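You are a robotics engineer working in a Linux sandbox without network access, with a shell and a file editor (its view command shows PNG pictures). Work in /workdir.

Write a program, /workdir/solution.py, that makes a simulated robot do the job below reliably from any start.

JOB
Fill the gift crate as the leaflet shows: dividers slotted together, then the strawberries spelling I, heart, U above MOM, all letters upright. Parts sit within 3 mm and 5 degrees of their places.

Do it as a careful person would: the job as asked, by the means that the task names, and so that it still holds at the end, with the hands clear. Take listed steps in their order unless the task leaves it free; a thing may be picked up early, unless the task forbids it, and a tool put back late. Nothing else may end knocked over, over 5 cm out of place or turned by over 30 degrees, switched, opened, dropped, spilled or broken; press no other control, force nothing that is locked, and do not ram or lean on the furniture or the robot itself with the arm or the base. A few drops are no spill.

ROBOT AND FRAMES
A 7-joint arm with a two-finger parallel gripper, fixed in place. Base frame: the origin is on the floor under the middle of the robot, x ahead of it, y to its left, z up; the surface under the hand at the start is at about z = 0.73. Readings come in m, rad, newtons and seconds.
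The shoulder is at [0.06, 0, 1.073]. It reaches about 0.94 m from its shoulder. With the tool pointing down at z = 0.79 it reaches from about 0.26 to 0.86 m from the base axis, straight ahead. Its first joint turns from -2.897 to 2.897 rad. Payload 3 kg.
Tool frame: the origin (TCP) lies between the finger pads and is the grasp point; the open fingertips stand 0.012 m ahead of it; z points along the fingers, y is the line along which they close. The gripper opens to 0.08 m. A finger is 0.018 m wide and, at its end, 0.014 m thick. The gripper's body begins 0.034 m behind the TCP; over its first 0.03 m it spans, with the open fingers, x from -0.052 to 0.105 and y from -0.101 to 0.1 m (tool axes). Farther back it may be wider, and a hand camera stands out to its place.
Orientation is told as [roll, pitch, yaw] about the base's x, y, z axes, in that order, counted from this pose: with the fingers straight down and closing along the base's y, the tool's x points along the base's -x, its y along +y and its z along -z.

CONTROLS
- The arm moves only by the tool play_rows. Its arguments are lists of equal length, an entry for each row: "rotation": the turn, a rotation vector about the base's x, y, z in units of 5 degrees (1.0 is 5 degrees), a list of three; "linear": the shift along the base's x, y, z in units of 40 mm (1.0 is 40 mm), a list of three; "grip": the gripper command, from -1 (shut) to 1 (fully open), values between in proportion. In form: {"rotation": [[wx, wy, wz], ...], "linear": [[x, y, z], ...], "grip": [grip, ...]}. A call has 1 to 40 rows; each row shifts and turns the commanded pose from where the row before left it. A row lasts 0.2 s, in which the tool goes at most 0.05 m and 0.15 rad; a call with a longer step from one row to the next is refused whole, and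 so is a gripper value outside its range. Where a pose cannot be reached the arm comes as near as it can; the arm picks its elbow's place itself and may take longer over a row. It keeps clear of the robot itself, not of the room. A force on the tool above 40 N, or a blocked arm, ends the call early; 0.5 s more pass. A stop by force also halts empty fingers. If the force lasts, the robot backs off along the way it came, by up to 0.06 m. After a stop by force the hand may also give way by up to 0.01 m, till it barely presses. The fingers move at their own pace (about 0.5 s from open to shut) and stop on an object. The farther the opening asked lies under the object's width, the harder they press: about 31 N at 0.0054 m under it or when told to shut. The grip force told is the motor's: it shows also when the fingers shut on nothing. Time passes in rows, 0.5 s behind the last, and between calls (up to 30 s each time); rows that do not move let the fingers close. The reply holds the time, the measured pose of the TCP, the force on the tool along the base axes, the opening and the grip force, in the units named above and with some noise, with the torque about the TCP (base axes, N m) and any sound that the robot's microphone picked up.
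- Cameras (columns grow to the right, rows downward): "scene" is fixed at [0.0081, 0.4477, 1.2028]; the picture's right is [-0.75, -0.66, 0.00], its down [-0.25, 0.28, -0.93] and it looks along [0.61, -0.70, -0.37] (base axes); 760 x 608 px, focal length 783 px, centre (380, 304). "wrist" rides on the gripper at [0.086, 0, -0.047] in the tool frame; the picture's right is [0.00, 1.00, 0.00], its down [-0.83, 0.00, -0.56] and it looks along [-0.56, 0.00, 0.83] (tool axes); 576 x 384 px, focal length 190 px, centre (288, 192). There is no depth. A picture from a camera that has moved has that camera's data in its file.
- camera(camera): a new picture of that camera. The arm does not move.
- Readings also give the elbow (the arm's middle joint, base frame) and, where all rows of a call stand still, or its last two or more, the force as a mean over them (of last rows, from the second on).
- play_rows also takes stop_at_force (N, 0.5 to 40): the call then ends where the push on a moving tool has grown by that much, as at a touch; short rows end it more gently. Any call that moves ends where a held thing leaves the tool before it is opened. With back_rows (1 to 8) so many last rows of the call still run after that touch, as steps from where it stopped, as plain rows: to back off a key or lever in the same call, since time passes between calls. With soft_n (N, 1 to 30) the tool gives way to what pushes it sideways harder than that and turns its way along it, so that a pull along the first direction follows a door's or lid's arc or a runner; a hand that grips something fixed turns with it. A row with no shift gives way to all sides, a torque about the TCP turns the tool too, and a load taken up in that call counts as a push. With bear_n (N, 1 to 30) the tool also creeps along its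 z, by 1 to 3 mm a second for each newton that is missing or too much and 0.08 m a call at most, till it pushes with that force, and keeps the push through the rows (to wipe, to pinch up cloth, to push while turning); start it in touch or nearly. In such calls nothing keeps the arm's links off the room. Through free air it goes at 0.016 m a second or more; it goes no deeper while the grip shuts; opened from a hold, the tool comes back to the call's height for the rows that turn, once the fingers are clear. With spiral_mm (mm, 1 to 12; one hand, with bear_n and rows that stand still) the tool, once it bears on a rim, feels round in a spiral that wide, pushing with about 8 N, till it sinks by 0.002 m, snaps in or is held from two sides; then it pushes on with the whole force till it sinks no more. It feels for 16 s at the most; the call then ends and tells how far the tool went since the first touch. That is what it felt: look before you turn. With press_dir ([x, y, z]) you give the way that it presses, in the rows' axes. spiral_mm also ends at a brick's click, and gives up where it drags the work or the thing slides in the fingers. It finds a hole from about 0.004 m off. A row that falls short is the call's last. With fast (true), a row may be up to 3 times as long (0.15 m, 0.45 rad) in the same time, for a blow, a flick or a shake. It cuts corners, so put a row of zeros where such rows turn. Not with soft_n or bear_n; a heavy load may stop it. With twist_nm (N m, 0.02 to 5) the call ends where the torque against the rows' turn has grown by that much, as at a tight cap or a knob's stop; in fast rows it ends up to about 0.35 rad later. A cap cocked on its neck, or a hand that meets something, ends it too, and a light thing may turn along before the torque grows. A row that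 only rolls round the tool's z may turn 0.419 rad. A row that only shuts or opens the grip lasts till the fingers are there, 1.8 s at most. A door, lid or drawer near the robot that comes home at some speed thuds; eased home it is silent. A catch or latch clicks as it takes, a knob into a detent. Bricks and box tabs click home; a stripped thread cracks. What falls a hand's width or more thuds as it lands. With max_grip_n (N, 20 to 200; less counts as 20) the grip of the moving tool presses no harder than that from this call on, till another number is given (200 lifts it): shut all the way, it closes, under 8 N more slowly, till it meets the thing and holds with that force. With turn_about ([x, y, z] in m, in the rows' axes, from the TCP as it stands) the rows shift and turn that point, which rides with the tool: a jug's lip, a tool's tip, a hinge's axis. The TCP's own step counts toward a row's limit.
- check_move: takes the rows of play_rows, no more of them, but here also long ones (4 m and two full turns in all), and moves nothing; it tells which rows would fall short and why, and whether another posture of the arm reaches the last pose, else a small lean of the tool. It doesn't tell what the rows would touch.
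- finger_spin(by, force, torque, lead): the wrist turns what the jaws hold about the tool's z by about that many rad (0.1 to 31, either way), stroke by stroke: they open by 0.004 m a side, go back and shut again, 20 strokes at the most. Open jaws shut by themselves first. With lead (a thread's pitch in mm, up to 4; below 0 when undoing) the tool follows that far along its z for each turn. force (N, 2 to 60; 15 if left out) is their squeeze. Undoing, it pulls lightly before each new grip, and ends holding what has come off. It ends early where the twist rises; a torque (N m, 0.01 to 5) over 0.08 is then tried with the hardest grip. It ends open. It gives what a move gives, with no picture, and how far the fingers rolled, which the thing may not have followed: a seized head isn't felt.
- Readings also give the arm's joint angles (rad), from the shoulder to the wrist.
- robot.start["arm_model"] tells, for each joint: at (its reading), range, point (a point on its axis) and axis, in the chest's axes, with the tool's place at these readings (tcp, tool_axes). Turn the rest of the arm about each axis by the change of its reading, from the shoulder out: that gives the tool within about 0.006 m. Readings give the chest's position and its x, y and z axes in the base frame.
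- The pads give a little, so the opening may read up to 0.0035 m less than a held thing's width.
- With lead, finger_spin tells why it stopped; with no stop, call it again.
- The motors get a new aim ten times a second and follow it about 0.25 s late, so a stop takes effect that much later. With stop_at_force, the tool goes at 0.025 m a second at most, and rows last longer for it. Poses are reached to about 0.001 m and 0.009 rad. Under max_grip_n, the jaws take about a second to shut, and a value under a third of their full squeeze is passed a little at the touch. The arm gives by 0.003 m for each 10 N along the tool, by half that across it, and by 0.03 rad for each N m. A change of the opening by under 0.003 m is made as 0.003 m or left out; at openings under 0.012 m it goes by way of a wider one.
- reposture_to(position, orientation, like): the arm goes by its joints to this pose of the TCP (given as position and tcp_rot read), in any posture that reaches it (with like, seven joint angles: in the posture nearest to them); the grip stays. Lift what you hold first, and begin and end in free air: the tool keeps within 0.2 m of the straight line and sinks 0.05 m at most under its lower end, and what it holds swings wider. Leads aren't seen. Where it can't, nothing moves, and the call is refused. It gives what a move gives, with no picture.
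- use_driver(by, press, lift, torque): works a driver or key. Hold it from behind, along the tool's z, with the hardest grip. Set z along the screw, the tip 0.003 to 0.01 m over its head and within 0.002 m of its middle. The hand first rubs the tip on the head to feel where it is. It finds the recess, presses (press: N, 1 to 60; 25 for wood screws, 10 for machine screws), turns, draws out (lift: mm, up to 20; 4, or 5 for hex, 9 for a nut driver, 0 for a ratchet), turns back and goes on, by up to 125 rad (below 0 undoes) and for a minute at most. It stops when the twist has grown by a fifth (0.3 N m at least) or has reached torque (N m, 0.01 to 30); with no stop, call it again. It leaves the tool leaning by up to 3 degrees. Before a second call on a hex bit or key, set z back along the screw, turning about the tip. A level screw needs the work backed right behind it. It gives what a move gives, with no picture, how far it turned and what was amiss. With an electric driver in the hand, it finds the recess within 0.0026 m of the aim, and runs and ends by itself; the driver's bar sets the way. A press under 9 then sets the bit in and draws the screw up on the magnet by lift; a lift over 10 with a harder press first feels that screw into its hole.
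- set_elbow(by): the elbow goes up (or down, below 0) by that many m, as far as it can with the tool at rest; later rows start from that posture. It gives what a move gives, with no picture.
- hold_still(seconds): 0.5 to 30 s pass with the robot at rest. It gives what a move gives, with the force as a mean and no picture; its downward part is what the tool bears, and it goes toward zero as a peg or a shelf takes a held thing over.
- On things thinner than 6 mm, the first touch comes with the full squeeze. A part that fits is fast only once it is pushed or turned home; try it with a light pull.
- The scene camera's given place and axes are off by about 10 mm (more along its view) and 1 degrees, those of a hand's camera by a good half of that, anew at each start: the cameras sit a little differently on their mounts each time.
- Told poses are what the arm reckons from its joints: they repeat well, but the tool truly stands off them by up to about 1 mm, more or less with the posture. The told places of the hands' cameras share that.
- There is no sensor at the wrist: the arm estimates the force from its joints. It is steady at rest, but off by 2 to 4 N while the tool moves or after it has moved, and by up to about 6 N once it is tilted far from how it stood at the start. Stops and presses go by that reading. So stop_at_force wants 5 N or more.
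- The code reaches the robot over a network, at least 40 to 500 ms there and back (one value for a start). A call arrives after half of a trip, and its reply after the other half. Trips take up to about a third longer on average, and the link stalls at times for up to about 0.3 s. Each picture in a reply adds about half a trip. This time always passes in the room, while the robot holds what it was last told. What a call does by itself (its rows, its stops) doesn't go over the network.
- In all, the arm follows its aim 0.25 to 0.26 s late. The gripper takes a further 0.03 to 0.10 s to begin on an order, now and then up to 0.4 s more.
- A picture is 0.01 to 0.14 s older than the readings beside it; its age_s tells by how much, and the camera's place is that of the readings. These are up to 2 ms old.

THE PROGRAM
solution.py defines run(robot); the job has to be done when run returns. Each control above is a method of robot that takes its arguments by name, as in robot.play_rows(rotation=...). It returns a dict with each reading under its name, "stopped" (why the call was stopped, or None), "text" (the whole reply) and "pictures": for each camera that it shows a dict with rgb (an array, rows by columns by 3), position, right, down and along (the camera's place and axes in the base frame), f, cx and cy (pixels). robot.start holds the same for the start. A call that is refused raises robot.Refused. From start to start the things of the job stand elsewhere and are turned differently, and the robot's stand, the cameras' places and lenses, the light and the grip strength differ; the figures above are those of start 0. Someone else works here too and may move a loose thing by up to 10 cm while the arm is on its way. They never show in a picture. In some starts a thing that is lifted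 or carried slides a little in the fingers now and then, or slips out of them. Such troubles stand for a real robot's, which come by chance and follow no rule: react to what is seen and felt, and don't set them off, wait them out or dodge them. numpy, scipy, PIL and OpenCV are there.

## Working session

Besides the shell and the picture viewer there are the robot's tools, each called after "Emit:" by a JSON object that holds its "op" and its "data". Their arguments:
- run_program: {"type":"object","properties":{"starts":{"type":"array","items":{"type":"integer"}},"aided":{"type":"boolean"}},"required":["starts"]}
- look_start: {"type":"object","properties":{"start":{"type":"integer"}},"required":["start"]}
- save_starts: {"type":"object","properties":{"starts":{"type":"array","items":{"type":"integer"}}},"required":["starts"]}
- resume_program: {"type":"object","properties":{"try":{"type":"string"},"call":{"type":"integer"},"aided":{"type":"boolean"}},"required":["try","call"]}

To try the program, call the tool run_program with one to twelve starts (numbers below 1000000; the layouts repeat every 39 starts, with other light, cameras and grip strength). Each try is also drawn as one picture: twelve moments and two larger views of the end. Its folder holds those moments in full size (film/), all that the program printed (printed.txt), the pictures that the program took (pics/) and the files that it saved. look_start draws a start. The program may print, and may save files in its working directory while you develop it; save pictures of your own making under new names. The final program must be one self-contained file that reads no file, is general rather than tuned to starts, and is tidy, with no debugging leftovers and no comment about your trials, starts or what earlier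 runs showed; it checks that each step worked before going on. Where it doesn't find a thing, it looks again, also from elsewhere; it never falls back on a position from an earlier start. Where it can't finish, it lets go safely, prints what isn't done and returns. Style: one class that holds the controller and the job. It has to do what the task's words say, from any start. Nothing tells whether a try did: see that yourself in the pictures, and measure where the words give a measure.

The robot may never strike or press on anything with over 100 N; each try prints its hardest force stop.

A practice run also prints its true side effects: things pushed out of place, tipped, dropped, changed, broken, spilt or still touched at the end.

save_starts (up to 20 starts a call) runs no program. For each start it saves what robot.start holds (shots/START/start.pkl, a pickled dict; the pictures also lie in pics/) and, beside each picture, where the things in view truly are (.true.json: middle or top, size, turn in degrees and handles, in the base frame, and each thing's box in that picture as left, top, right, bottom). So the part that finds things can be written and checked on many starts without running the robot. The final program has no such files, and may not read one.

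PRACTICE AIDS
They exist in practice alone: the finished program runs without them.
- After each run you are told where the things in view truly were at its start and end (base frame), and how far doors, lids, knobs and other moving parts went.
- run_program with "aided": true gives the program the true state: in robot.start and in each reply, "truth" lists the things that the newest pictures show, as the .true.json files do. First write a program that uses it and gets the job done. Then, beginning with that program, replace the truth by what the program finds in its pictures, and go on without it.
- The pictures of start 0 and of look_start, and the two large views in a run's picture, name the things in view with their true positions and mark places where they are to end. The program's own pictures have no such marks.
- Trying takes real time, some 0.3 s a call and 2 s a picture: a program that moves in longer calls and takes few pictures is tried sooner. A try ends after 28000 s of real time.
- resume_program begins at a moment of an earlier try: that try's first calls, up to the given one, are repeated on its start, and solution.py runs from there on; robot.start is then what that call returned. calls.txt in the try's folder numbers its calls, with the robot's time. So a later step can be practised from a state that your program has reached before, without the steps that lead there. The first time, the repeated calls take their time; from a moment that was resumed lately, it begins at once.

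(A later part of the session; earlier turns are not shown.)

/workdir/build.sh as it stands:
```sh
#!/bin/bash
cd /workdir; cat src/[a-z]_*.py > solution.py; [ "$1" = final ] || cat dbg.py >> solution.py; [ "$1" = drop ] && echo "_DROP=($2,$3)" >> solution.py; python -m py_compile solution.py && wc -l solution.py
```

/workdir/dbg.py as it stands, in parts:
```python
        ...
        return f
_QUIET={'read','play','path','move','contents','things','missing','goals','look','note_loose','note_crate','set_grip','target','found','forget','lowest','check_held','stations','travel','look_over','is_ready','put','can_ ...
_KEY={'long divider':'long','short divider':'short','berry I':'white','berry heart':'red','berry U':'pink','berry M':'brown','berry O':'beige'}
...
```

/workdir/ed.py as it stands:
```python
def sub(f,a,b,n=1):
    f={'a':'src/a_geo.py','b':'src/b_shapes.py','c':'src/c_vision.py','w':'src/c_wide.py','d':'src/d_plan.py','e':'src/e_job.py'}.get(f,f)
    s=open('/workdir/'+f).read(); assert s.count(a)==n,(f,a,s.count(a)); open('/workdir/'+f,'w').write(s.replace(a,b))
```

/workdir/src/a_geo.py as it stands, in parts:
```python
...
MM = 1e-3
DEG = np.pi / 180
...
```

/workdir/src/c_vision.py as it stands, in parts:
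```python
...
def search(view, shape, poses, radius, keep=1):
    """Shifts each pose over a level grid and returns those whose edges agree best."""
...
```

```bash
cd /workdir && cat > meas.py <<'P'
# lines: start, then x y yaw (mm, deg) for crate, long, short, short, I, heart, U, M, O, M
import sys,numpy as np
for l in sys.stdin:
    v=[float(x) for x in l.split()]
    if not v: continue
    s=int(v[0]); P=np.array(v[1:]).reshape(10,3); c=P[0]; wr=lambda a,p=360:(a+p/2)%p-p/2
    yaw=c[2]+(180 if abs(wr(P[4,2]-c[2]))>90 else 0); a=np.radians(yaw); R=np.array([[np.cos(a),-np.sin(a)],[np.sin(a),np.cos(a)]])
    L=(P[1:,:2]-c[:2])@R
    want=np.array([[0,0],[28*np.sign(L[1,0]),0],[-28*np.sign(L[1,0]),0],[-56,35],[0,35],[56,35],[56*np.sign(L[6,0]),-33],[0,-33],[-56*np.sign(L[6,0]),-33]])
    d=np.linalg.norm(L-want,axis=1); t=np.abs(np.r_[wr(P[1,2]-yaw,180),wr(P[2:4,2]-yaw-90,180),wr(P[4:,2]-yaw)])
    print(s,'OK ' if d.max()<=3 and t.max()<=5 else 'BAD','max %.1f mm %.0f deg'%(d.max(),t.max()),' '.join('%.0f,%.0f'%tuple(x) for x in L-want))
P
python meas.py <<'E'
100 448 489 -125 448 489 -125 464 512 -35 432 467 -35 386 465 55 421 509 56 453 555 55 443 425 56 476 471 56 508 517 56
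101 575 -149 -12 575 -150 168 547 -143 -102 602 -156 -102 528 -104 -12 583 -115 -11 637 -127 -12 514 -170 -11 569 -181 -13 623 -193 -12
102 491 385 20 491 385 -160 464 376 -70 517 395 -70 426 399 20 478 418 21 531 437 21 554 372 21 503 354 18 451 335 20
103 618 -55 113 618 -55 -67 629 -81 -157 607 -30 -157 629 10 -67 650 -41 -66 673 -93 -67 611 -119 -66 588 -67 -66 566 -17 -67
104 446 408 26 446 408 -154 421 396 -64 472 420 -64 379 415 26 431 439 27 482 463 27 512 403 27 461 380 26 411 353 27
105 541 -16 61 541 -16 -119 554 9 151 528 -40 151 599 17 -119 573 -33 -118 545 -82 -118 485 -49 -119 512 0 -118 540 49 -119
114 602 -135 -69 602 -135 -69 612 -162 -159 592 -109 -159 615 -70 -68 635 -124 -70 654 -176 -69 592 -200 -69 571 -148 -68 551 -95 -68
115 523 445 -128 523 444 -128 506 422 -38 540 467 -38 460 422 51 495 466 53 528 511 53 513 381 53 548 424 53 582 468 52
116 527 416 -30 527 416 -30 551 401 -120 503 430 -120 495 474 -30 546 445 -29 593 417 -30 559 359 -30 511 387 -31 462 416 -30
117 591 -112 2 591 -113 -178 619 -112 -88 563 -114 -88 648 -147 -178 592 -147 -177 537 -148 -177 535 -80 -178 590 -81 -177 647 -79 -179
E
./tr.sh 029_start102 0 200 | grep -n -A32 "take(U\|plan_grip.*" | sed -n '/berry U\|U</,$p' | head -60
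```

```text
100 OK  max 2.2 mm 1 deg 0,0 0,0 1,0 1,2 1,-1 1,-1 1,0 1,-0 1,-0
101 OK  max 1.2 mm 1 deg 0,-1 -1,0 -0,-1 1,-1 1,-0 0,-1 1,-0 1,0 0,-0
102 OK  max 1.5 mm 2 deg 0,0 -0,1 -0,1 -0,0 -1,0 -1,0 -1,-1 1,-0 1,-0
103 OK  max 1.6 mm 1 deg 0,0 0,-0 1,-0 0,1 -0,-0 0,1 0,2 -1,1 1,-0
104 OK  max 1.7 mm 1 deg 0,0 0,0 1,-1 -1,1 0,-1 0,-1 1,-0 1,1 0,-1
105 OK  max 1.4 mm 1 deg 0,0 -0,-1 -1,0 -1,-0 -1,1 -0,0 0,0 0,-0 -0,1
114 OK  max 1.6 mm 1 deg 0,0 1,-0 0,-0 -0,0 2,-0 1,-1 1,0 1,-1 0,-0
115 OK  max 1.9 mm 1 deg -1,-1 -1,-1 -0,0 -1,0 -1,-0 -1,2 -1,1 -1,0 -2,1
116 OK  max 2.0 mm 1 deg 0,0 0,-1 0,0 -1,-1 2,-0 1,-1 0,-0 1,-0 -0,1
117 OK  max 2.3 mm 1 deg 0,1 0,1 0,1 0,2 0,0 -1,-1 -1,-1 -0,2 -1,2
59-81/26 see_berries (heart<570 238 729> q0.97, M<760 298 731> q0.88, M<699 243 732> q0.87, I<741 182 731> q0.72, U<714 350 729> q0.61, O<812 250 732> q0.54)
60-83/27 see_berries (M<755 297 734> q0.97, O<805 246 731> q0.96, I<736 184 733> q0.96, U<708 349 734> q0.93, M<696 243 735> q0.92, heart<570 238 729> q0.97)
61:83/27 plan_grip across c1 o50 <744 183 760 y-3 t0>
62-83/27 grip(I<736 184 733 y-93 t1> q0.96, <427 397 735 y19 t0>)
63:83/27 plan_grip across c1 o50 <744 183 760 y-3 t0>
64-85/28 see_part I<736 184 734 y-94 t0> q0.92
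65:85/28 plan_grip across c1 o50 <744 184 761 y-4 t0>
66-88/28 = 0.0002
67-89/28 holds(I) = True
68-90/28 holds(I) = True
69-90/28 set_berry(3)
70-91/28 holds(I) = True
71-92/29 see_held I<426 397 779 y19 t0> q0.81 inhand [-0.2, -7.3, -27.8, 0.8, 0.0, -0.2]
72-93/29 holds(I) = True
73-94/29 holds(I) = True
74-94/29 = -0.0003
75-102/32 is_seated False off 2.4mm 0.0deg rel [0.4, -2.3, 0.0, 0.0]
76-102/32 nudge(I<428 395 735 y19 t0> q0.80, 3)
77-102/32 grip(I<428 395 735 y19 t0> q0.80, <426 397 735 y19 t0>)
78:102/32 plan_grip across c29 o43 <425 402 772 y109 t0>
79-104/33 see_part I<428 395 735 y19 t0> q0.80
80:104/33 plan_grip across c29 o43 <425 402 772 y109 t0>
81-107/33 = 0.0003
82-108/33 holds(I) = True
83-109/33 holds(I) = True
84-117/36 is_seated True off 0.4mm 0.1deg rel [-0.4, 0.0, 0.0, -0.1]
85-117/36 fill(4)
86:117/36 plan_grip across c1 o50 <576 232 756 y-46 t0>
87-117/36 grip(heart<570 238 729 y-136 t0> q0.97, <479 416 736 y19 t0>)
88:117/36 plan_grip across c1 o50 <576 232 756 y-46 t0>
89-119/37 see_part heart<569 238 730 y-135 t1> q0.89
90:119/37 plan_grip across c1 o50 <575 232 757 y-45 t0>
91-122/37 = -0.0005
92-123/37 holds(heart) = True
93-124/37 holds(heart) = True
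94-124/37 set_berry(4)
95-125/37 holds(heart) = True
96-126/38 see_held heart<477 416 779 y19 t0> q0.71 inhand [-0.4, -8.2, -26.6, -0.8, 0.8, -0.5]
97-127/38 holds(heart) = True
98-128/38 holds(heart) = True
99-128/38 = 0.0008
100-136/41 is_seated True off 0.4mm 0.4deg rel [-0.3, 0.3, 0.0, 0.4]
101-136/41 fill(5)
102:136/41 plan_grip across c0 o50 <713 355 761 y50 t0>
103-136/41 grip(U<708 349 734 y-40 t0> q0.93, <532 435 735 y19 t0>)
104:136/41 plan_grip across c0 o50 <713 355 761 y50 t0>
105-138/42 see_part U<708 349 734 y-39 t0> q0.87
106:138/42 plan_grip across c0 o50 <713 355 761 y50 t0>
107-141/42 = 0.0005
108-142/42 holds(U) = True
109-143/42 holds(U) = True
110-143/42 set_berry(5)
111-144/42 #144 t260 play_rows rows 13 -> [609.6, 405.5, 808.9] y84 w0 gf4 F[0.0, -2.0, 3.0] stopped in row 8: the held thing left the tool; the commande
112-145/42 !! aim_at: ('it slipped out of the fingers')
113-145/42 !! set_berry: ('it slipped out of the fingers')
114-145/42 search_for(U, [0.609, 0.397, 0.798])
115-151/45 see_berries (M<757 297 732> q0.90, M<697 242 732> q0.83, O<807 244 731> q0.82)
116:157/48 plan_grip pinch c45 o55 <619 373 758 y31 t18>
117-157/48 grip(U<628 387 757 y22 t112> q0.67, <531 435 735 y19 t0>)
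118:157/48 plan_grip pinch c45 o55 <619 373 758 y31 t18>
```

```bash
cd /workdir && sed -i "s/_QUIET={'read',/_QUIET={'holds','read',/" dbg.py && ./tr.sh 029_start102 116 50 | grep -v holds; python - <<'P'
import re,glob
import numpy as np
first=[];after=[]
for f in sorted(glob.glob('runs/02[5-9]*/trace.txt')):
    mode=None
    for l in open(f):
        l=l.strip()
        if l.startswith('set_berry'): mode=first
        if l.startswith('nudge'): mode=after
        if l.startswith('review') or l.startswith('!!'):
            if mode is after and l.startswith('!!'): print(f,l[:90])
            mode=None
        m=re.search(r'^is_seated\(berry.*off ([\d.]+)mm ([\d.]+)deg rel \[([-\d.]+), ([-\d.]+)',l)
        if m and mode is not None: mode.append([float(x) for x in m.groups()]); mode=None
for n,a in (('first',first),('after nudge',after)):
    a=np.array(a); print(n,len(a),'pct',np.percentile(a[:,0],[25,50,75,90,97,100]).round(1),np.percentile(a[:,1],[50,90,100]).round(1),'mean',np.median(a[:,2:],axis=0))
P
```

```text
237
157/48 plan_grip pinch c45 o55 <619 373 758 y31 t18>
159/49 see_part U<628 387 757 y22 t112> q0.67
159/49 plan_grip pinch c45 o55 <619 373 758 y31 t18>
162/49 = 0.0055
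162/49 !! grip: ('the fingers met something on their way down')
162/49 !! take: ('the fingers met something on their way down')
169/52 is_seated False off 108.3mm 112.3deg rel [74.5, -78.0, 20.9, 3.0]
169/52 plan_grip pinch c49 o50 <622 380 762 y28 t18>
169/52 grip(U<628 387 757 y23 t112> q0.64, <531 435 735 y19 t0>)
169/52 plan_grip pinch c49 o50 <622 380 762 y28 t18>
171/53 see_part U<628 387 757 y23 t112> q0.64
171/53 plan_grip pinch c49 o50 <622 380 762 y28 t18>
174/53 = 0.0003
176/53 park(5)
177/53 #177 t347 play_rows rows 21 -> [558.4, 305.7, 815.2] y10 w25 gf0 F[3.0, -2.0, 1.0] stopped in row 10: the held thing left the tool; the command
178/53 !! park: ('it slipped out of the fingers')
178/53 search_for(U, [0.548, 0.302, 0.805])
184/56 see_berries (U<638 284 732> q0.95, M<699 243 732> q0.87, M<760 298 732> q0.87, O<811 246 730> q0.60)
184/56 plan_grip across c1 o50 <632 279 759 y-144 t0>
184/56 grip(U<638 284 732 y126 t1> q0.95, <531 435 735 y19 t0>)
184/56 plan_grip across c1 o50 <632 279 759 y-144 t0>
186/57 see_part U<637 283 734 y125 t0> q0.92
186/57 plan_grip across c1 o50 <630 279 761 y-144 t0>
189/57 = -0.0001
191/57 set_berry(5)
193/58 see_held U<531 435 777 y17 t0> q0.56 inhand [-0.0, -6.7, -28.9, 0.1, 0.3, -2.4]
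195/58 = -0.0002
203/61 is_seated False off 1.9mm 2.1deg rel [-1.0, -1.6, 0.0, 2.1]
203/61 nudge(U<531 433 736 y22 t0> q0.85, 5)
203/61 grip(U<531 433 736 y22 t0> q0.85, <531 435 736 y19 t0>)
203/61 plan_grip across c29 o43 <528 440 773 y112 t0>
205/62 see_part U<531 433 736 y22 t0> q0.85
205/62 plan_grip across c29 o43 <528 440 773 y112 t0>
208/62 = 0.0007
218/65 is_seated True off 0.3mm 0.5deg rel [0.0, 0.3, 0.0, 0.5]
218/65 fill(6)
218/65 plan_grip across c0 o50 <705 249 759 y48 t0>
218/65 grip(M<699 243 732 y-42 t1> q0.87, <449 333 736 y19 t0>)
218/65 plan_grip across c0 o50 <705 249 759 y48 t0>
220/66 see_part M<697 243 734 y-43 t0> q0.90
220/66 plan_grip across c0 o50 <703 249 761 y46 t0>
first 173 pct [0.6 1.  1.5 2.3 3.1 4.7] [0.5 1.6 5.8] mean [ 0.1 -0.5]
after nudge 40 pct [0.6 1.  1.6 2.4 3.1 3.4] [0.2 1.  1.4] mean [0.05 0.15]
```

```bash
cd /workdir && ls runs/029_start103/pics | head -20 && python - <<'P'
import cv2,glob,numpy as np
ims=[]
for s in (100,101,102,103,105,114,115,116,117):
    im=cv2.imread(f'runs/029_start{s}/film/00_0s.png'); ims.append(im)
print(ims[0].shape)
P
```

```text
000_scene.json
000_scene.png
000_wrist.json
000_wrist.png
002_wrist.json
002_wrist.png
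005_wrist.json
005_wrist.png
007_wrist.json
007_wrist.png
010_wrist.json
010_wrist.png
012_wrist.json
012_wrist.png
015_wrist.json
015_wrist.png
017_wrist.json
017_wrist.png
020_wrist.json
020_wrist.png
(400, 640, 3)
```

```bash
cd /workdir && python - <<'P'
import cv2,glob,numpy as np,json,pickle
tiles=[]
for s in (100,101,103,105,114,117):
    d=f'runs/029_start{s}/pics/'
    for n in sorted(glob.glob(d+'*_wrist.png'))[2:8:2]:
        im=cv2.imread(n); tiles.append(cv2.resize(im[10:250,128:448],(320,240),interpolation=cv2.INTER_CUBIC))
tiles=tiles[:16]
cv2.imwrite('v/crates.png',np.vstack([np.hstack(tiles[k:k+4]) for k in range(0,16,4)]))
P
```

```text
(no output)
```

View /workdir/v/crates.png

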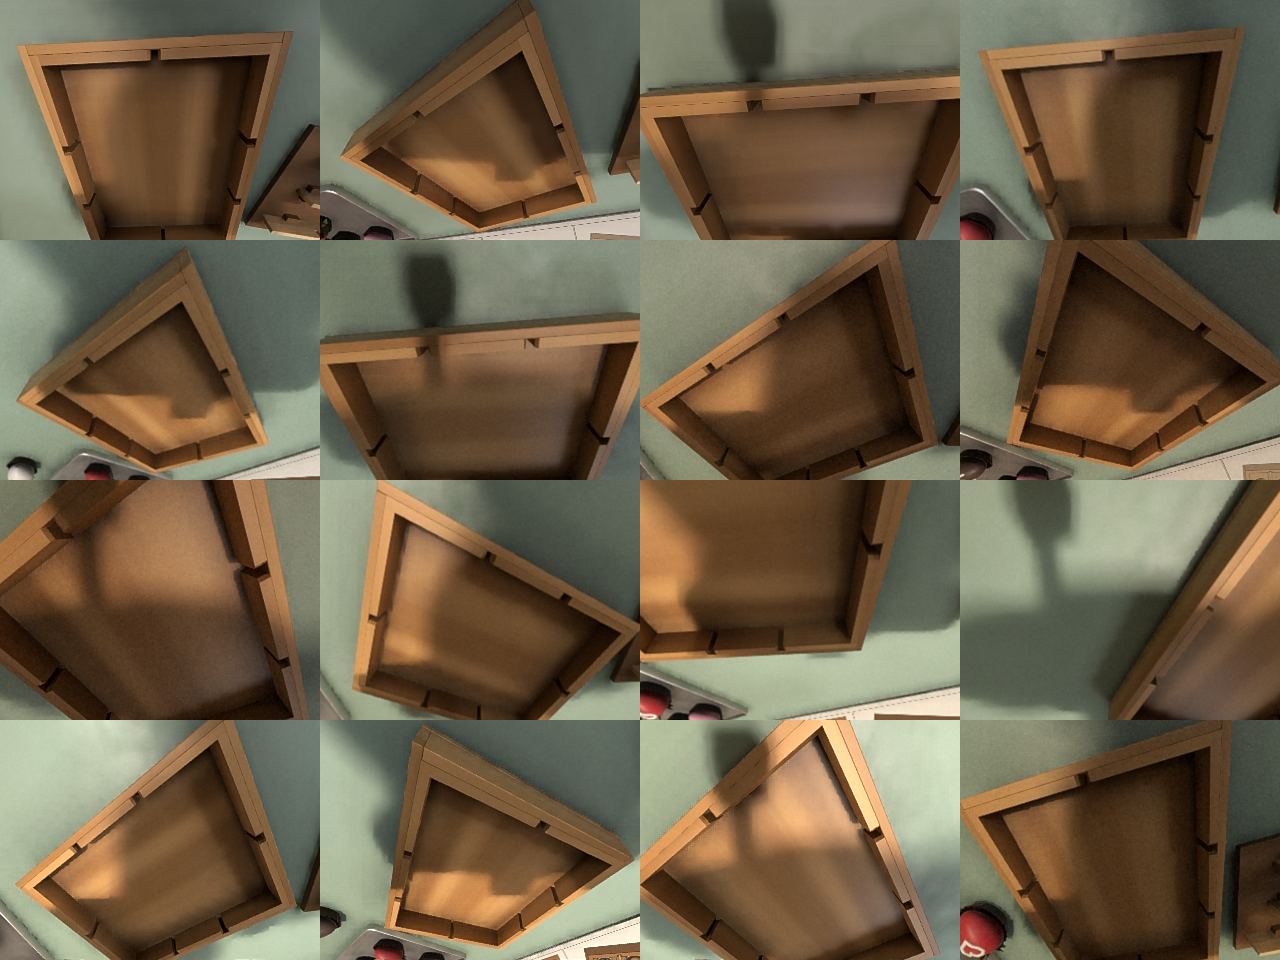

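```bash
cd /workdir && python - <<'P'
import re,glob
import numpy as np
a=[]
for f in sorted(glob.glob('runs/02[5-9]*/trace.txt')):
    for l in open(f):
        m=re.search(r'is_seated\(\w+ divider.*= True off ([\d.]+)mm ([\d.]+)deg',l)
        if m: a.append([float(x) for x in m.groups()])
a=np.array(a); print(len(a),np.percentile(a,[50,90,97,100],axis=0).T)
from ed import sub
sub('e','shift < (2.5 - 0.7 * patience) * MM and swing < (4.3 - 1.0 * patience) * DEG','shift < (2.5 - patience) * MM and swing < (4.3 - patience) * DEG')
P
./build.sh
```

```text
93 [[0.4   0.6   0.7   0.9  ]
 [0.3   0.78  1.168 2.8  ]]
2007 solution.py
```

Emit:
{"op": "run_program", "data": {"starts": [118,119,120,121,122,123,124,125,126,127,128,129], "aided": true}}

```text
start 118: the program ran to its end; ended at 867 s after 397 calls; force stops 0; side effects: none; picture: runs/030_start118/film.png
truly, at the start (base frame, m): gift crate middle [0.626, -0.089, 0.745], turned -158.0 degrees; long divider middle [0.663, 0.213, 0.75], turned -62.0 degrees; short divider middle [0.592, 0.175, 0.75], turned -62.0 degrees; short divider middle [0.627, 0.194, 0.75], turned -62.0 degrees; white letter strawberry middle [0.519, -0.255, 0.749], turned -64.0 degrees; red heart strawberry middle [0.514, -0.346, 0.749], turned -124.0 degrees; pink letter strawberry middle [0.683, -0.287, 0.752], turned -82.0 degrees; brown letter strawberry middle [0.69, -0.382, 0.753], turned -4.0 degrees; beige letter strawberry middle [0.614, -0.439, 0.753], turned 88.0 degrees; brown letter strawberry middle [0.605, -0.27, 0.753], turned -25.0 degrees
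truly, at the end (base frame, m): gift crate middle [0.626, -0.089, 0.745], turned -158.0 degrees; long divider middle [0.663, 0.213, 0.75], turned -62.0 degrees; short divider middle [0.592, 0.175, 0.75], turned -62.0 degrees; short divider middle [0.627, 0.194, 0.75], turned -62.0 degrees; white letter strawberry middle [0.519, -0.255, 0.749], turned -64.0 degrees; red heart strawberry middle [0.514, -0.346, 0.749], turned -124.0 degrees; pink letter strawberry middle [0.683, -0.287, 0.752], turned -82.0 degrees; brown letter strawberry middle [0.69, -0.382, 0.753], turned -4.0 degrees; beige letter strawberry middle [0.614, -0.439, 0.753], turned 88.0 degrees; brown letter strawberry middle [0.605, -0.27, 0.753], turned -25.0 degrees; baking tray middle [0.642, -0.357, 0.735], turned -90.0 degrees; crate leaflet middle [0.92, -0.042, 0.863], turned -91.0 degrees
long divider: the crate was not found
long divider: the crate was not found
long divider: the crate was not found
long divider: the crate was not found
long divider: the crate was not found
long divider: the crate was not found
long divider: the crate was not found
long divider: the crate was not found
long divider: the crate was not found
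long divider: the crate was not found
long divider: the crate was not found
long divider: the crate was not found
long divider: the crate was not found
long divider: the crate was not found
long divider: the crate was not found
long divider: the crate was not found
long divider: the crate was not found
long divider: the crate was not found
long divider: the crate was not found
long divider: the crate was not found
long divider: the crate was not found
long divider: the crate was not found
Not in place: long divider, short divider, short divider, berry I, berry heart, berry U, berry M, berry O, berry M.
ERR -147,-266,2/-84 -258,39,2/6 -258,95,2/6 217,79,-6/94 200,161,-6/34 -35,170,-2/76 143,193,-2/133 142,353,-2/-114 31,193,-2/133
calls 397 pics 198 cpu 420

start 119: the program ran to its end; ended at 565 s after 311 calls; force stops 0; side effects: none; picture: runs/030_start119/film.png
truly, at the start (base frame, m): gift crate middle [0.571, 0.357, 0.745], turned 45.0 degrees; long divider middle [0.436, 0.57, 0.75], turned -45.0 degrees; short divider middle [0.379, 0.513, 0.75], turned -45.0 degrees; short divider middle [0.407, 0.542, 0.75], turned -45.0 degrees; white letter strawberry middle [0.8, 0.131, 0.753], turned -32.0 degrees; red heart strawberry middle [0.604, 0.191, 0.749], turned 33.0 degrees; pink letter strawberry middle [0.759, 0.287, 0.752], turned -38.0 degrees; brown letter strawberry middle [0.808, 0.236, 0.753], turned -58.0 degrees; beige letter strawberry middle [0.856, 0.187, 0.753], turned -24.0 degrees; brown letter strawberry middle [0.698, 0.24, 0.753], turned 126.0 degrees; divider rack middle [0.407, 0.542, 0.738], turned -45.0 degrees
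truly, at the end (base frame, m): gift crate middle [0.569, 0.358, 0.745], turned 44.0 degrees; long divider middle [0.569, 0.357, 0.748], turned -136.0 degrees; short divider middle [0.589, 0.377, 0.748], turned -46.0 degrees; short divider middle [0.549, 0.338, 0.748], turned -46.0 degrees; white letter strawberry middle [0.503, 0.343, 0.755], turned 46.0 degrees; red heart strawberry middle [0.544, 0.382, 0.755], turned 44.0 degrees; pink letter strawberry middle [0.583, 0.421, 0.754], turned 45.0 degrees; brown letter strawberry middle [0.631, 0.372, 0.755], turned 43.0 degrees; beige letter strawberry middle [0.591, 0.334, 0.755], turned 45.0 degrees; brown letter strawberry middle [0.552, 0.296, 0.755], turned 45.0 degrees; divider rack middle [0.406, 0.541, 0.738], turned -44.0 degrees; baking tray middle [0.778, 0.207, 0.735], turned -46.0 degrees; crate leaflet middle [0.736, 0.624, 0.863], turned -40.0 degrees
The crate is filled.
ERR -1,-1,0/0 -0,0,0/0 -0,0,0/0 -2,0,0/2 -1,-0,0/0 -2,1,0/1 1,0,0/1 -1,0,0/1 -2,0,0/-1
calls 311 pics 90 cpu 40

start 120: the program ran to its end; ended at 445 s after 236 calls; force stops 0; side effects: none; picture: runs/030_start120/film.png
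truly, at the start (base frame, m): gift crate middle [0.492, 0.396, 0.745], turned -132.0 degrees; long divider middle [0.363, 0.647, 0.75], turned -35.0 degrees; short divider middle [0.318, 0.582, 0.75], turned -35.0 degrees; short divider middle [0.34, 0.614, 0.75], turned -35.0 degrees; white letter strawberry middle [0.704, 0.183, 0.753], turned -46.0 degrees; red heart strawberry middle [0.606, 0.305, 0.753], turned -80.0 degrees; pink letter strawberry middle [0.704, 0.344, 0.752], turned -52.0 degrees; brown letter strawberry middle [0.739, 0.283, 0.753], turned -72.0 degrees; beige letter strawberry middle [0.773, 0.223, 0.753], turned -38.0 degrees; brown letter strawberry middle [0.669, 0.243, 0.753], turned -55.0 degrees; baking tray middle [0.703, 0.262, 0.735], turned -60.0 degrees
truly, at the end (base frame, m): gift crate middle [0.487, 0.4, 0.745], turned -133.0 degrees; long divider middle [0.487, 0.4, 0.748], turned -132.0 degrees; short divider middle [0.468, 0.379, 0.748], turned -43.0 degrees; short divider middle [0.506, 0.421, 0.748], turned -43.0 degrees; white letter strawberry middle [0.423, 0.382, 0.755], turned 49.0 degrees; red heart strawberry middle [0.46, 0.424, 0.755], turned 49.0 degrees; pink letter strawberry middle [0.499, 0.464, 0.754], turned 48.0 degrees; brown letter strawberry middle [0.549, 0.419, 0.755], turned 48.0 degrees; beige letter strawberry middle [0.51, 0.378, 0.755], turned 49.0 degrees; brown letter strawberry middle [0.472, 0.337, 0.755], turned 48.0 degrees; baking tray middle [0.703, 0.262, 0.735], turned -60.0 degrees; divider rack middle [0.34, 0.614, 0.738], turned -34.0 degrees; crate leaflet middle [0.715, 0.623, 0.863], turned -37.0 degrees
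The crate is filled.
ERR 0,-0,0/1 -0,0,0/0 0,-0,0/0 -1,-0,0/2 -1,1,0/2 -1,-0,0/1 -0,1,0/1 -0,1,0/2 0,1,0/1
calls 236 pics 70 cpu 32

start 121: the program ran to its end; ended at 481 s after 259 calls; force stops 0; side effects: none; picture: runs/030_start121/film.png
truly, at the start (base frame, m): gift crate middle [0.619, -0.141, 0.745], turned -99.0 degrees; long divider middle [0.67, 0.143, 0.75], turned -97.0 degrees; short divider middle [0.591, 0.152, 0.75], turned -97.0 degrees; short divider middle [0.63, 0.148, 0.75], turned -97.0 degrees; white letter strawberry middle [0.568, -0.46, 0.753], turned -57.0 degrees; red heart strawberry middle [0.61, -0.321, 0.753], turned -117.0 degrees; pink letter strawberry middle [0.69, -0.33, 0.752], turned -89.0 degrees; brown letter strawberry middle [0.681, -0.4, 0.753], turned -109.0 degrees; beige letter strawberry middle [0.673, -0.469, 0.753], turned -75.0 degrees; brown letter strawberry middle [0.602, -0.39, 0.753], turned -92.0 degrees; divider rack middle [0.63, 0.148, 0.738], turned -97.0 degrees; crate leaflet middle [0.869, -0.103, 0.863], turned -93.0 degrees
truly, at the end (base frame, m): gift crate middle [0.621, -0.14, 0.745], turned -100.0 degrees; long divider middle [0.621, -0.14, 0.748], turned -100.0 degrees; short divider middle [0.617, -0.167, 0.748], turned 170.0 degrees; short divider middle [0.626, -0.112, 0.748], turned 170.0 degrees; white letter strawberry middle [0.666, -0.092, 0.755], turned -99.0 degrees; red heart strawberry middle [0.657, -0.147, 0.755], turned -98.0 degrees; pink letter strawberry middle [0.647, -0.202, 0.754], turned -99.0 degrees; brown letter strawberry middle [0.579, -0.19, 0.755], turned -99.0 degrees; beige letter strawberry middle [0.59, -0.133, 0.755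], turned -98.0 degrees; brown letter strawberry middle [0.599, -0.081, 0.755], turned -100.0 degrees; crate leaflet middle [0.869, -0.103, 0.863], turned -93.0 degrees; baking tray middle [0.64, -0.395, 0.735], turned -97.0 degrees; divider rack middle [0.63, 0.148, 0.738], turned -97.0 degrees
berry I: it slipped out of the fingers
The crate is filled.
ERR 0,0,0/0 0,0,0/0 1,1,0/0 1,1,0/1 1,2,0/2 1,1,0/1 2,1,0/0 -2,1,0/2 1,0,0/1
calls 259 pics 77 cpu 44

start 122: the program ran to its end; ended at 1160 s after 405 calls; force stops 0; side effects: none; picture: runs/030_start122/film.png
truly, at the start (base frame, m): gift crate middle [0.622, -0.009, 0.745], turned -2.0 degrees; long divider middle [0.67, 0.221, 0.75], turned -96.0 degrees; short divider middle [0.591, 0.23, 0.75], turned -96.0 degrees; short divider middle [0.631, 0.225, 0.75], turned -96.0 degrees; white letter strawberry middle [0.598, -0.364, 0.753], turned -76.0 degrees; red heart strawberry middle [0.485, -0.267, 0.749], turned -108.0 degrees; pink letter strawberry middle [0.697, -0.217, 0.752], turned -70.0 degrees; brown letter strawberry middle [0.678, -0.295, 0.753], turned -102.0 degrees; beige letter strawberry middle [0.678, -0.364, 0.753], turned -68.0 degrees; brown letter strawberry middle [0.598, -0.295, 0.753], turned -85.0 degrees; baking tray middle [0.636, -0.295, 0.735], turned -90.0 degrees
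truly, at the end (base frame, m): gift crate middle [0.622, -0.009, 0.745], turned -2.0 degrees; long divider middle [0.67, 0.221, 0.75], turned -96.0 degrees; short divider middle [0.591, 0.23, 0.75], turned -96.0 degrees; short divider middle [0.631, 0.225, 0.75], turned -96.0 degrees; white letter strawberry middle [0.598, -0.364, 0.753], turned -76.0 degrees; red heart strawberry middle [0.485, -0.267, 0.749], turned -108.0 degrees; pink letter strawberry middle [0.697, -0.217, 0.752], turned -70.0 degrees; brown letter strawberry middle [0.678, -0.295, 0.753], turned -102.0 degrees; beige letter strawberry middle [0.678, -0.364, 0.753], turned -68.0 degrees; brown letter strawberry middle [0.598, -0.295, 0.753], turned -85.0 degrees; divider rack middle [0.631, 0.225, 0.738], turned -96.0 degrees; serving tray middle [0.546, 0.697, 0.742], turned -90.0 degrees
long divider: the crate was not found
long divider: the crate was not found
long divider: the crate was not found
long divider: the crate was not found
long divider: the crate was not found
long divider: the crate was not found
long divider: the crate was not found
long divider: the crate was not found
long divider: the crate was not found
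long divider: the crate was not found
long divider: the crate was not found
long divider: the crate was not found
long divider: the crate was not found
long divider: the crate was not found
long divider: the crate was not found
long divider: the crate was not found
long divider: the crate was not found
long divider: the crate was not found
long divider: the crate was not found
long divider: the crate was not found
long divider: the crate was not found
long divider: the crate was not found
Not in place: long divider, short divider, short divider, berry I, berry heart, berry U, berry M, berry O, berry M.
ERR -40,-232,2/86 -234,-27,2/-4 -234,29,2/-4 68,321,-2/106 128,228,-6/74 -138,170,-2/112 -10,317,-2/80 -68,386,-2/114 -42,320,-2/97
calls 405 pics 202 cpu 550

start 123: the program ran to its end; ended at 447 s after 252 calls; force stops 0; side effects: none; picture: runs/030_start123/film.png
truly, at the start (base frame, m): gift crate middle [0.563, -0.025, 0.745], turned 162.0 degrees; long divider middle [0.669, 0.228, 0.75], turned -94.0 degrees; short divider middle [0.589, 0.234, 0.75], turned -94.0 degrees; short divider middle [0.629, 0.231, 0.75], turned -94.0 degrees; white letter strawberry middle [0.61, -0.367, 0.753], turned -75.0 degrees; red heart strawberry middle [0.514, -0.213, 0.749], turned -22.0 degrees; pink letter strawberry middle [0.688, -0.226, 0.752], turned -81.0 degrees; brown letter strawberry middle [0.689, -0.297, 0.753], turned -101.0 degrees; beige letter strawberry middle [0.69, -0.366, 0.753], turned -67.0 degrees; brown letter strawberry middle [0.609, -0.297, 0.753], turned -84.0 degrees; divider rack middle [0.629, 0.231, 0.738], turned -94.0 degrees
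truly, at the end (base frame, m): gift crate middle [0.568, -0.026, 0.745], turned 162.0 degrees; long divider middle [0.569, -0.026, 0.748], turned 162.0 degrees; short divider middle [0.542, -0.017, 0.748], turned -108.0 degrees; short divider middle [0.595, -0.035, 0.748], turned -108.0 degrees; white letter strawberry middle [0.526, 0.024, 0.755], turned -18.0 degrees; red heart strawberry middle [0.58, 0.008, 0.755], turned -17.0 degrees; pink letter strawberry middle [0.632, -0.01, 0.754], turned -18.0 degrees; brown letter strawberry middle [0.612, -0.074, 0.755], turned -18.0 degrees; beige letter strawberry middle [0.557, -0.056, 0.755], turned -18.0 degrees; brown letter strawberry middle [0.505, -0.04, 0.755], turned -18.0 degrees; divider rack middle [0.63, 0.231, 0.738], turned -94.0 degrees; crate leaflet middle [0.886, -0.067, 0.863], turned -87.0 degrees; baking tray middle [0.648, -0.297, 0.735], turned -89.0 degrees
The crate is filled.
ERR 1,0,0/0 1,-0,0/0 -0,-0,0/0 1,-0,0/0 1,1,0/1 -0,-0,0/0 0,0,0/0 -1,1,0/0 1,1,0/0
calls 252 pics 78 cpu 48

start 124: the program ran to its end; ended at 394 s after 221 calls; force stops 0; side effects: none; picture: runs/030_start124/film.png
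truly, at the start (base frame, m): gift crate middle [0.571, -0.027, 0.745], turned -119.0 degrees; long divider middle [0.665, 0.208, 0.75], turned -94.0 degrees; short divider middle [0.585, 0.214, 0.75], turned -94.0 degrees; short divider middle [0.625, 0.211, 0.75], turned -94.0 degrees; white letter strawberry middle [0.512, -0.27, 0.749], turned 25.0 degrees; red heart strawberry middle [0.598, -0.225, 0.753], turned -110.0 degrees; pink letter strawberry middle [0.678, -0.225, 0.752], turned -82.0 degrees; brown letter strawberry middle [0.688, -0.375, 0.753], turned 44.0 degrees; beige letter strawberry middle [0.569, -0.385, 0.753], turned 149.0 degrees; brown letter strawberry middle [0.598, -0.295, 0.753], turned -85.0 degrees
truly, at the end (base frame, m): gift crate middle [0.571, -0.025, 0.745], turned -119.0 degrees; long divider middle [0.571, -0.025, 0.748], turned -119.0 degrees; short divider middle [0.585, -0.001, 0.748], turned 151.0 degrees; short divider middle [0.558, -0.05, 0.748], turned 151.0 degrees; white letter strawberry middle [0.629, 0.006, 0.755], turned -118.0 degrees; red heart strawberry middle [0.602, -0.043, 0.755], turned -118.0 degrees; pink letter strawberry middle [0.575, -0.092, 0.754], turned -118.0 degrees; brown letter strawberry middle [0.516, -0.059, 0.755], turned -119.0 degrees; beige letter strawberry middle [0.542, -0.01, 0.755], turned -118.0 degrees; brown letter strawberry middle [0.569, 0.039, 0.755], turned -119.0 degrees; divider rack middle [0.624, 0.211, 0.738], turned -94.0 degrees; baking tray middle [0.636, -0.295, 0.735], turned -90.0 degrees; crate leaflet middle [0.904, -0.027, 0.863], turned -83.0 degrees
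The crate is filled.
ERR 0,0,0/0 1,-0,0/0 1,-0,0/0 1,1,0/1 1,1,0/1 1,1,0/1 1,0,0/0 1,0,0/1 0,1,0/0
calls 221 pics 66 cpu 28

start 125: the program ran to its end; ended at 467 s after 221 calls; force stops 0; side effects: none; picture: runs/030_start125/film.png
truly, at the start (base frame, m): gift crate middle [0.47, 0.376, 0.745], turned -34.0 degrees; long divider middle [0.381, 0.632, 0.75], turned -60.0 degrees; short divider middle [0.311, 0.593, 0.75], turned -60.0 degrees; short divider middle [0.346, 0.613, 0.75], turned -60.0 degrees; white letter strawberry middle [0.751, 0.165, 0.753], turned -31.0 degrees; red heart strawberry middle [0.637, 0.249, 0.753], turned -146.0 degrees; pink letter strawberry middle [0.709, 0.32, 0.752], turned -37.0 degrees; brown letter strawberry middle [0.759, 0.27, 0.753], turned -57.0 degrees; beige letter strawberry middle [0.807, 0.221, 0.753], turned -23.0 degrees; brown letter strawberry middle [0.702, 0.214, 0.753], turned -40.0 degrees
truly, at the end (base frame, m): gift crate middle [0.47, 0.377, 0.745], turned -34.0 degrees; long divider middle [0.47, 0.377, 0.748], turned -34.0 degrees; short divider middle [0.494, 0.362, 0.748], turned -124.0 degrees; short divider middle [0.447, 0.393, 0.748], turned -124.0 degrees; white letter strawberry middle [0.443, 0.437, 0.755], turned -34.0 degrees; red heart strawberry middle [0.49, 0.406, 0.755], turned -34.0 degrees; pink letter strawberry middle [0.537, 0.374, 0.754], turned -34.0 degrees; brown letter strawberry middle [0.498, 0.318, 0.755], turned -34.0 degrees; beige letter strawberry middle [0.453, 0.349, 0.755], turned -34.0 degrees; brown letter strawberry middle [0.405, 0.38, 0.755], turned -34.0 degrees; divider rack middle [0.346, 0.613, 0.738], turned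 -60.0 degrees; baking tray middle [0.729, 0.241, 0.735], turned -45.0 degrees; crate leaflet middle [0.688, 0.648, 0.863], turned -39.0 degrees
The crate is filled.
ERR 0,-0,0/0 0,0,0/0 1,-0,0/0 0,-0,0/0 0,0,0/0 1,-0,0/0 0,-1,0/0 2,0,0/0 0,-0,0/0
calls 221 pics 66 cpu 28

start 126: the program ran to its end; ended at 532 s after 261 calls; force stops 0; side effects: none; picture: runs/030_start126/film.png
truly, at the start (base frame, m): gift crate middle [0.621, -0.14, 0.745], turned -88.0 degrees; long divider middle [0.67, 0.097, 0.75], turned -95.0 degrees; short divider middle [0.59, 0.104, 0.75], turned -95.0 degrees; short divider middle [0.63, 0.1, 0.75], turned -95.0 degrees; white letter strawberry middle [0.615, -0.472, 0.753], turned -71.0 degrees; red heart strawberry middle [0.6, -0.387, 0.753], turned 20.0 degrees; pink letter strawberry middle [0.682, -0.325, 0.752], turned -77.0 degrees; brown letter strawberry middle [0.688, -0.396, 0.753], turned -97.0 degrees; beige letter strawberry middle [0.695, -0.464, 0.753], turned -63.0 degrees; brown letter strawberry middle [0.518, -0.392, 0.749], turned -177.0 degrees; divider rack middle [0.63, 0.1, 0.738], turned -95.0 degrees; baking tray middle [0.647, -0.399, 0.735], turned -85.0 degrees
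truly, at the end (base frame, m): gift crate middle [0.631, -0.141, 0.745], turned -85.0 degrees; long divider middle [0.631, -0.141, 0.748], turned -85.0 degrees; short divider middle [0.633, -0.169, 0.748], turned -175.0 degrees; short divider middle [0.629, -0.113, 0.748], turned -175.0 degrees; white letter strawberry middle [0.661, -0.083, 0.755], turned -86.0 degrees; red heart strawberry middle [0.666, -0.138, 0.755], turned -85.0 degrees; pink letter strawberry middle [0.67, -0.194, 0.754], turned -85.0 degrees; brown letter strawberry middle [0.593, -0.087, 0.755], turned -85.0 degrees; beige letter strawberry middle [0.598, -0.144, 0.755], turned -85.0 degrees; brown letter strawberry middle [0.602, -0.199, 0.755], turned -85.0 degrees; crate leaflet middle [0.913, -0.127, 0.863], turned -88.0 degrees; divider rack middle [0.631, 0.1, 0.738], turned -95.0 degrees; baking tray middle [0.647, -0.399, 0.735], turned -85.0 degrees
The crate is filled.
ERR 0,0,0/0 0,0,0/0 -0,-0,0/0 1,-0,0/-1 0,0,0/0 0,-1,0/0 -1,-0,0/0 0,-0,0/0 -1,-1,0/0
calls 261 pics 78 cpu 35

start 127: the program ran to its end; ended at 897 s after 412 calls; force stops 0; side effects: none; picture: runs/030_start127/film.png
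truly, at the start (base frame, m): gift crate middle [0.486, 0.467, 0.745], turned -141.0 degrees; long divider middle [0.374, 0.71, 0.75], turned -50.0 degrees; short divider middle [0.312, 0.658, 0.75], turned -50.0 degrees; short divider middle [0.343, 0.684, 0.75], turned -50.0 degrees; white letter strawberry middle [0.768, 0.247, 0.753], turned -31.0 degrees; red heart strawberry middle [0.67, 0.345, 0.753], turned -65.0 degrees; pink letter strawberry middle [0.726, 0.402, 0.752], turned -37.0 degrees; brown letter strawberry middle [0.776, 0.352, 0.753], turned -57.0 degrees; beige letter strawberry middle [0.825, 0.303, 0.753], turned -23.0 degrees; brown letter strawberry middle [0.572, 0.295, 0.749], turned 164.0 degrees; divider rack middle [0.343, 0.684, 0.738], turned -50.0 degrees
truly, at the end (base frame, m): gift crate middle [0.488, 0.468, 0.745], turned -141.0 degrees; long divider middle [0.488, 0.469, 0.748], turned -141.0 degrees; short divider middle [0.467, 0.451, 0.748], turned -51.0 degrees; short divider middle [0.51, 0.486, 0.748], turned -51.0 degrees; white letter strawberry middle [0.423, 0.46, 0.755], turned 40.0 degrees; red heart strawberry middle [0.466, 0.495, 0.755], turned 40.0 degrees; pink letter strawberry middle [0.509, 0.532, 0.754], turned 39.0 degrees; brown letter strawberry middle [0.553, 0.478, 0.755], turned 40.0 degrees; beige letter strawberry middle [0.51, 0.443, 0.755], turned 40.0 degrees; brown letter strawberry middle [0.465, 0.408, 0.755], turned 39.0 degrees; divider rack middle [0.342, 0.684, 0.738], turned -51.0 degrees; crate leaflet middle [0.73, 0.677, 0.863], turned -54.0 degrees; baking tray middle [0.747, 0.323, 0.735], turned -45.0 degrees
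berry I: it slipped out of the fingers
berry I: it slipped out of the fingers
berry I: a move was stopped: out of reach
berry heart: it slipped out of the fingers
berry U: it slipped out of the fingers
berry O: it slipped out of the fingers
The crate is filled.
ERR 1,1,0/0 0,-1,0/0 0,-0,0/0 0,-0,0/1 -0,-0,0/1 1,2,0/0 0,1,0/0 1,-0,0/1 1,-0,0/1
calls 412 pics 121 cpu 111

start 128: the program ran to its end; ended at 401 s after 216 calls; force stops 0; side effects: none; picture: runs/030_start128/film.png
truly, at the start (base frame, m): gift crate middle [0.514, 0.422, 0.745], turned -121.0 degrees; long divider middle [0.409, 0.667, 0.75], turned -40.0 degrees; short divider middle [0.358, 0.606, 0.75], turned -40.0 degrees; short divider middle [0.384, 0.637, 0.75], turned -40.0 degrees; white letter strawberry middle [0.766, 0.19, 0.753], turned 171.0 degrees; red heart strawberry middle [0.678, 0.31, 0.753], turned -64.0 degrees; pink letter strawberry middle [0.733, 0.368, 0.752], turned -36.0 degrees; brown letter strawberry middle [0.784, 0.319, 0.753], turned -56.0 degrees; beige letter strawberry middle [0.834, 0.271, 0.753], turned -22.0 degrees; brown letter strawberry middle [0.728, 0.262, 0.753], turned -39.0 degrees
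truly, at the end (base frame, m): gift crate middle [0.514, 0.421, 0.745], turned -121.0 degrees; long divider middle [0.514, 0.421, 0.748], turned -121.0 degrees; short divider middle [0.528, 0.445, 0.748], turned -31.0 degrees; short divider middle [0.5, 0.397, 0.748], turned -31.0 degrees; white letter strawberry middle [0.575, 0.451, 0.755], turned -122.0 degrees; red heart strawberry middle [0.545, 0.403, 0.755], turned -120.0 degrees; pink letter strawberry middle [0.515, 0.355, 0.754], turned -120.0 degrees; brown letter strawberry middle [0.458, 0.391, 0.755], turned -120.0 degrees; beige letter strawberry middle [0.485, 0.438, 0.755], turned -121.0 degrees; brown letter strawberry middle [0.515, 0.487, 0.755], turned -120.0 degrees; divider rack middle [0.384, 0.637, 0.738], turned -40.0 degrees; baking tray middle [0.755, 0.29, 0.735], turned -44.0 degrees; crate leaflet middle [0.753, 0.68, 0.863], turned -48.0 degrees
The crate is filled.
ERR -0,0,0/0 -0,-0,0/0 0,0,0/0 -1,2,0/-1 -1,1,0/1 0,-0,0/1 -1,-0,0/1 0,-1,0/0 -1,0,0/1
calls 216 pics 65 cpu 28

start 129: the program ran to its end; ended at 1589 s after 715 calls; force stops 0; side effects: none; picture: runs/030_start129/film.png
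truly, at the start (base frame, m): gift crate middle [0.558, -0.181, 0.745], turned -99.0 degrees; long divider middle [0.668, 0.048, 0.75], turned -98.0 degrees; short divider middle [0.589, 0.059, 0.75], turned -98.0 degrees; short divider middle [0.628, 0.054, 0.75], turned -98.0 degrees; white letter strawberry middle [0.606, -0.497, 0.753], turned -80.0 degrees; red heart strawberry middle [0.616, -0.358, 0.753], turned -114.0 degrees; pink letter strawberry middle [0.712, -0.365, 0.752], turned 7.0 degrees; brown letter strawberry middle [0.691, -0.433, 0.753], turned -106.0 degrees; beige letter strawberry middle [0.695, -0.525, 0.753], turned -143.0 degrees; brown letter strawberry middle [0.611, -0.427, 0.753], turned -89.0 degrees; divider rack middle [0.628, 0.054, 0.738], turned -98.0 degrees
truly, at the end (base frame, m): gift crate middle [0.56, -0.18, 0.745], turned -100.0 degrees; long divider middle [0.561, -0.18, 0.748], turned -100.0 degrees; short divider middle [0.565, -0.152, 0.748], turned 170.0 degrees; short divider middle [0.556, -0.208, 0.748], turned 170.0 degrees; white letter strawberry middle [0.604, -0.13, 0.755], turned -100.0 degrees; red heart strawberry middle [0.595, -0.185, 0.755], turned -100.0 degrees; pink letter strawberry middle [0.586, -0.241, 0.754], turned -99.0 degrees; brown letter strawberry middle [0.394, -0.229, 0.749], turned -95.0 degrees; beige letter strawberry middle [0.528, -0.174, 0.755], turned -100.0 degrees; brown letter strawberry middle [0.537, -0.119, 0.755], turned -99.0 degrees; baking tray middle [0.65, -0.43, 0.735], turned -94.0 degrees; crate leaflet middle [0.899, -0.206, 0.863], turned -86.0 degrees
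berry U: a move was stopped: out of reach
berry U: a move was stopped: out of reach
berry M: it can't go into its place in this grip
last look: the crate was not found
last look: the crate was not found
last look: the crate was not found
Not in place: berry M.
ERR -0,1,0/0 0,0,0/0 1,-0,0/0 -1,-0,0/0 -1,0,0/0 -0,1,0/1 -0,-0,0/1 -0,0,0/0 -112,-0,0/1
calls 715 pics 208 cpu 122
```

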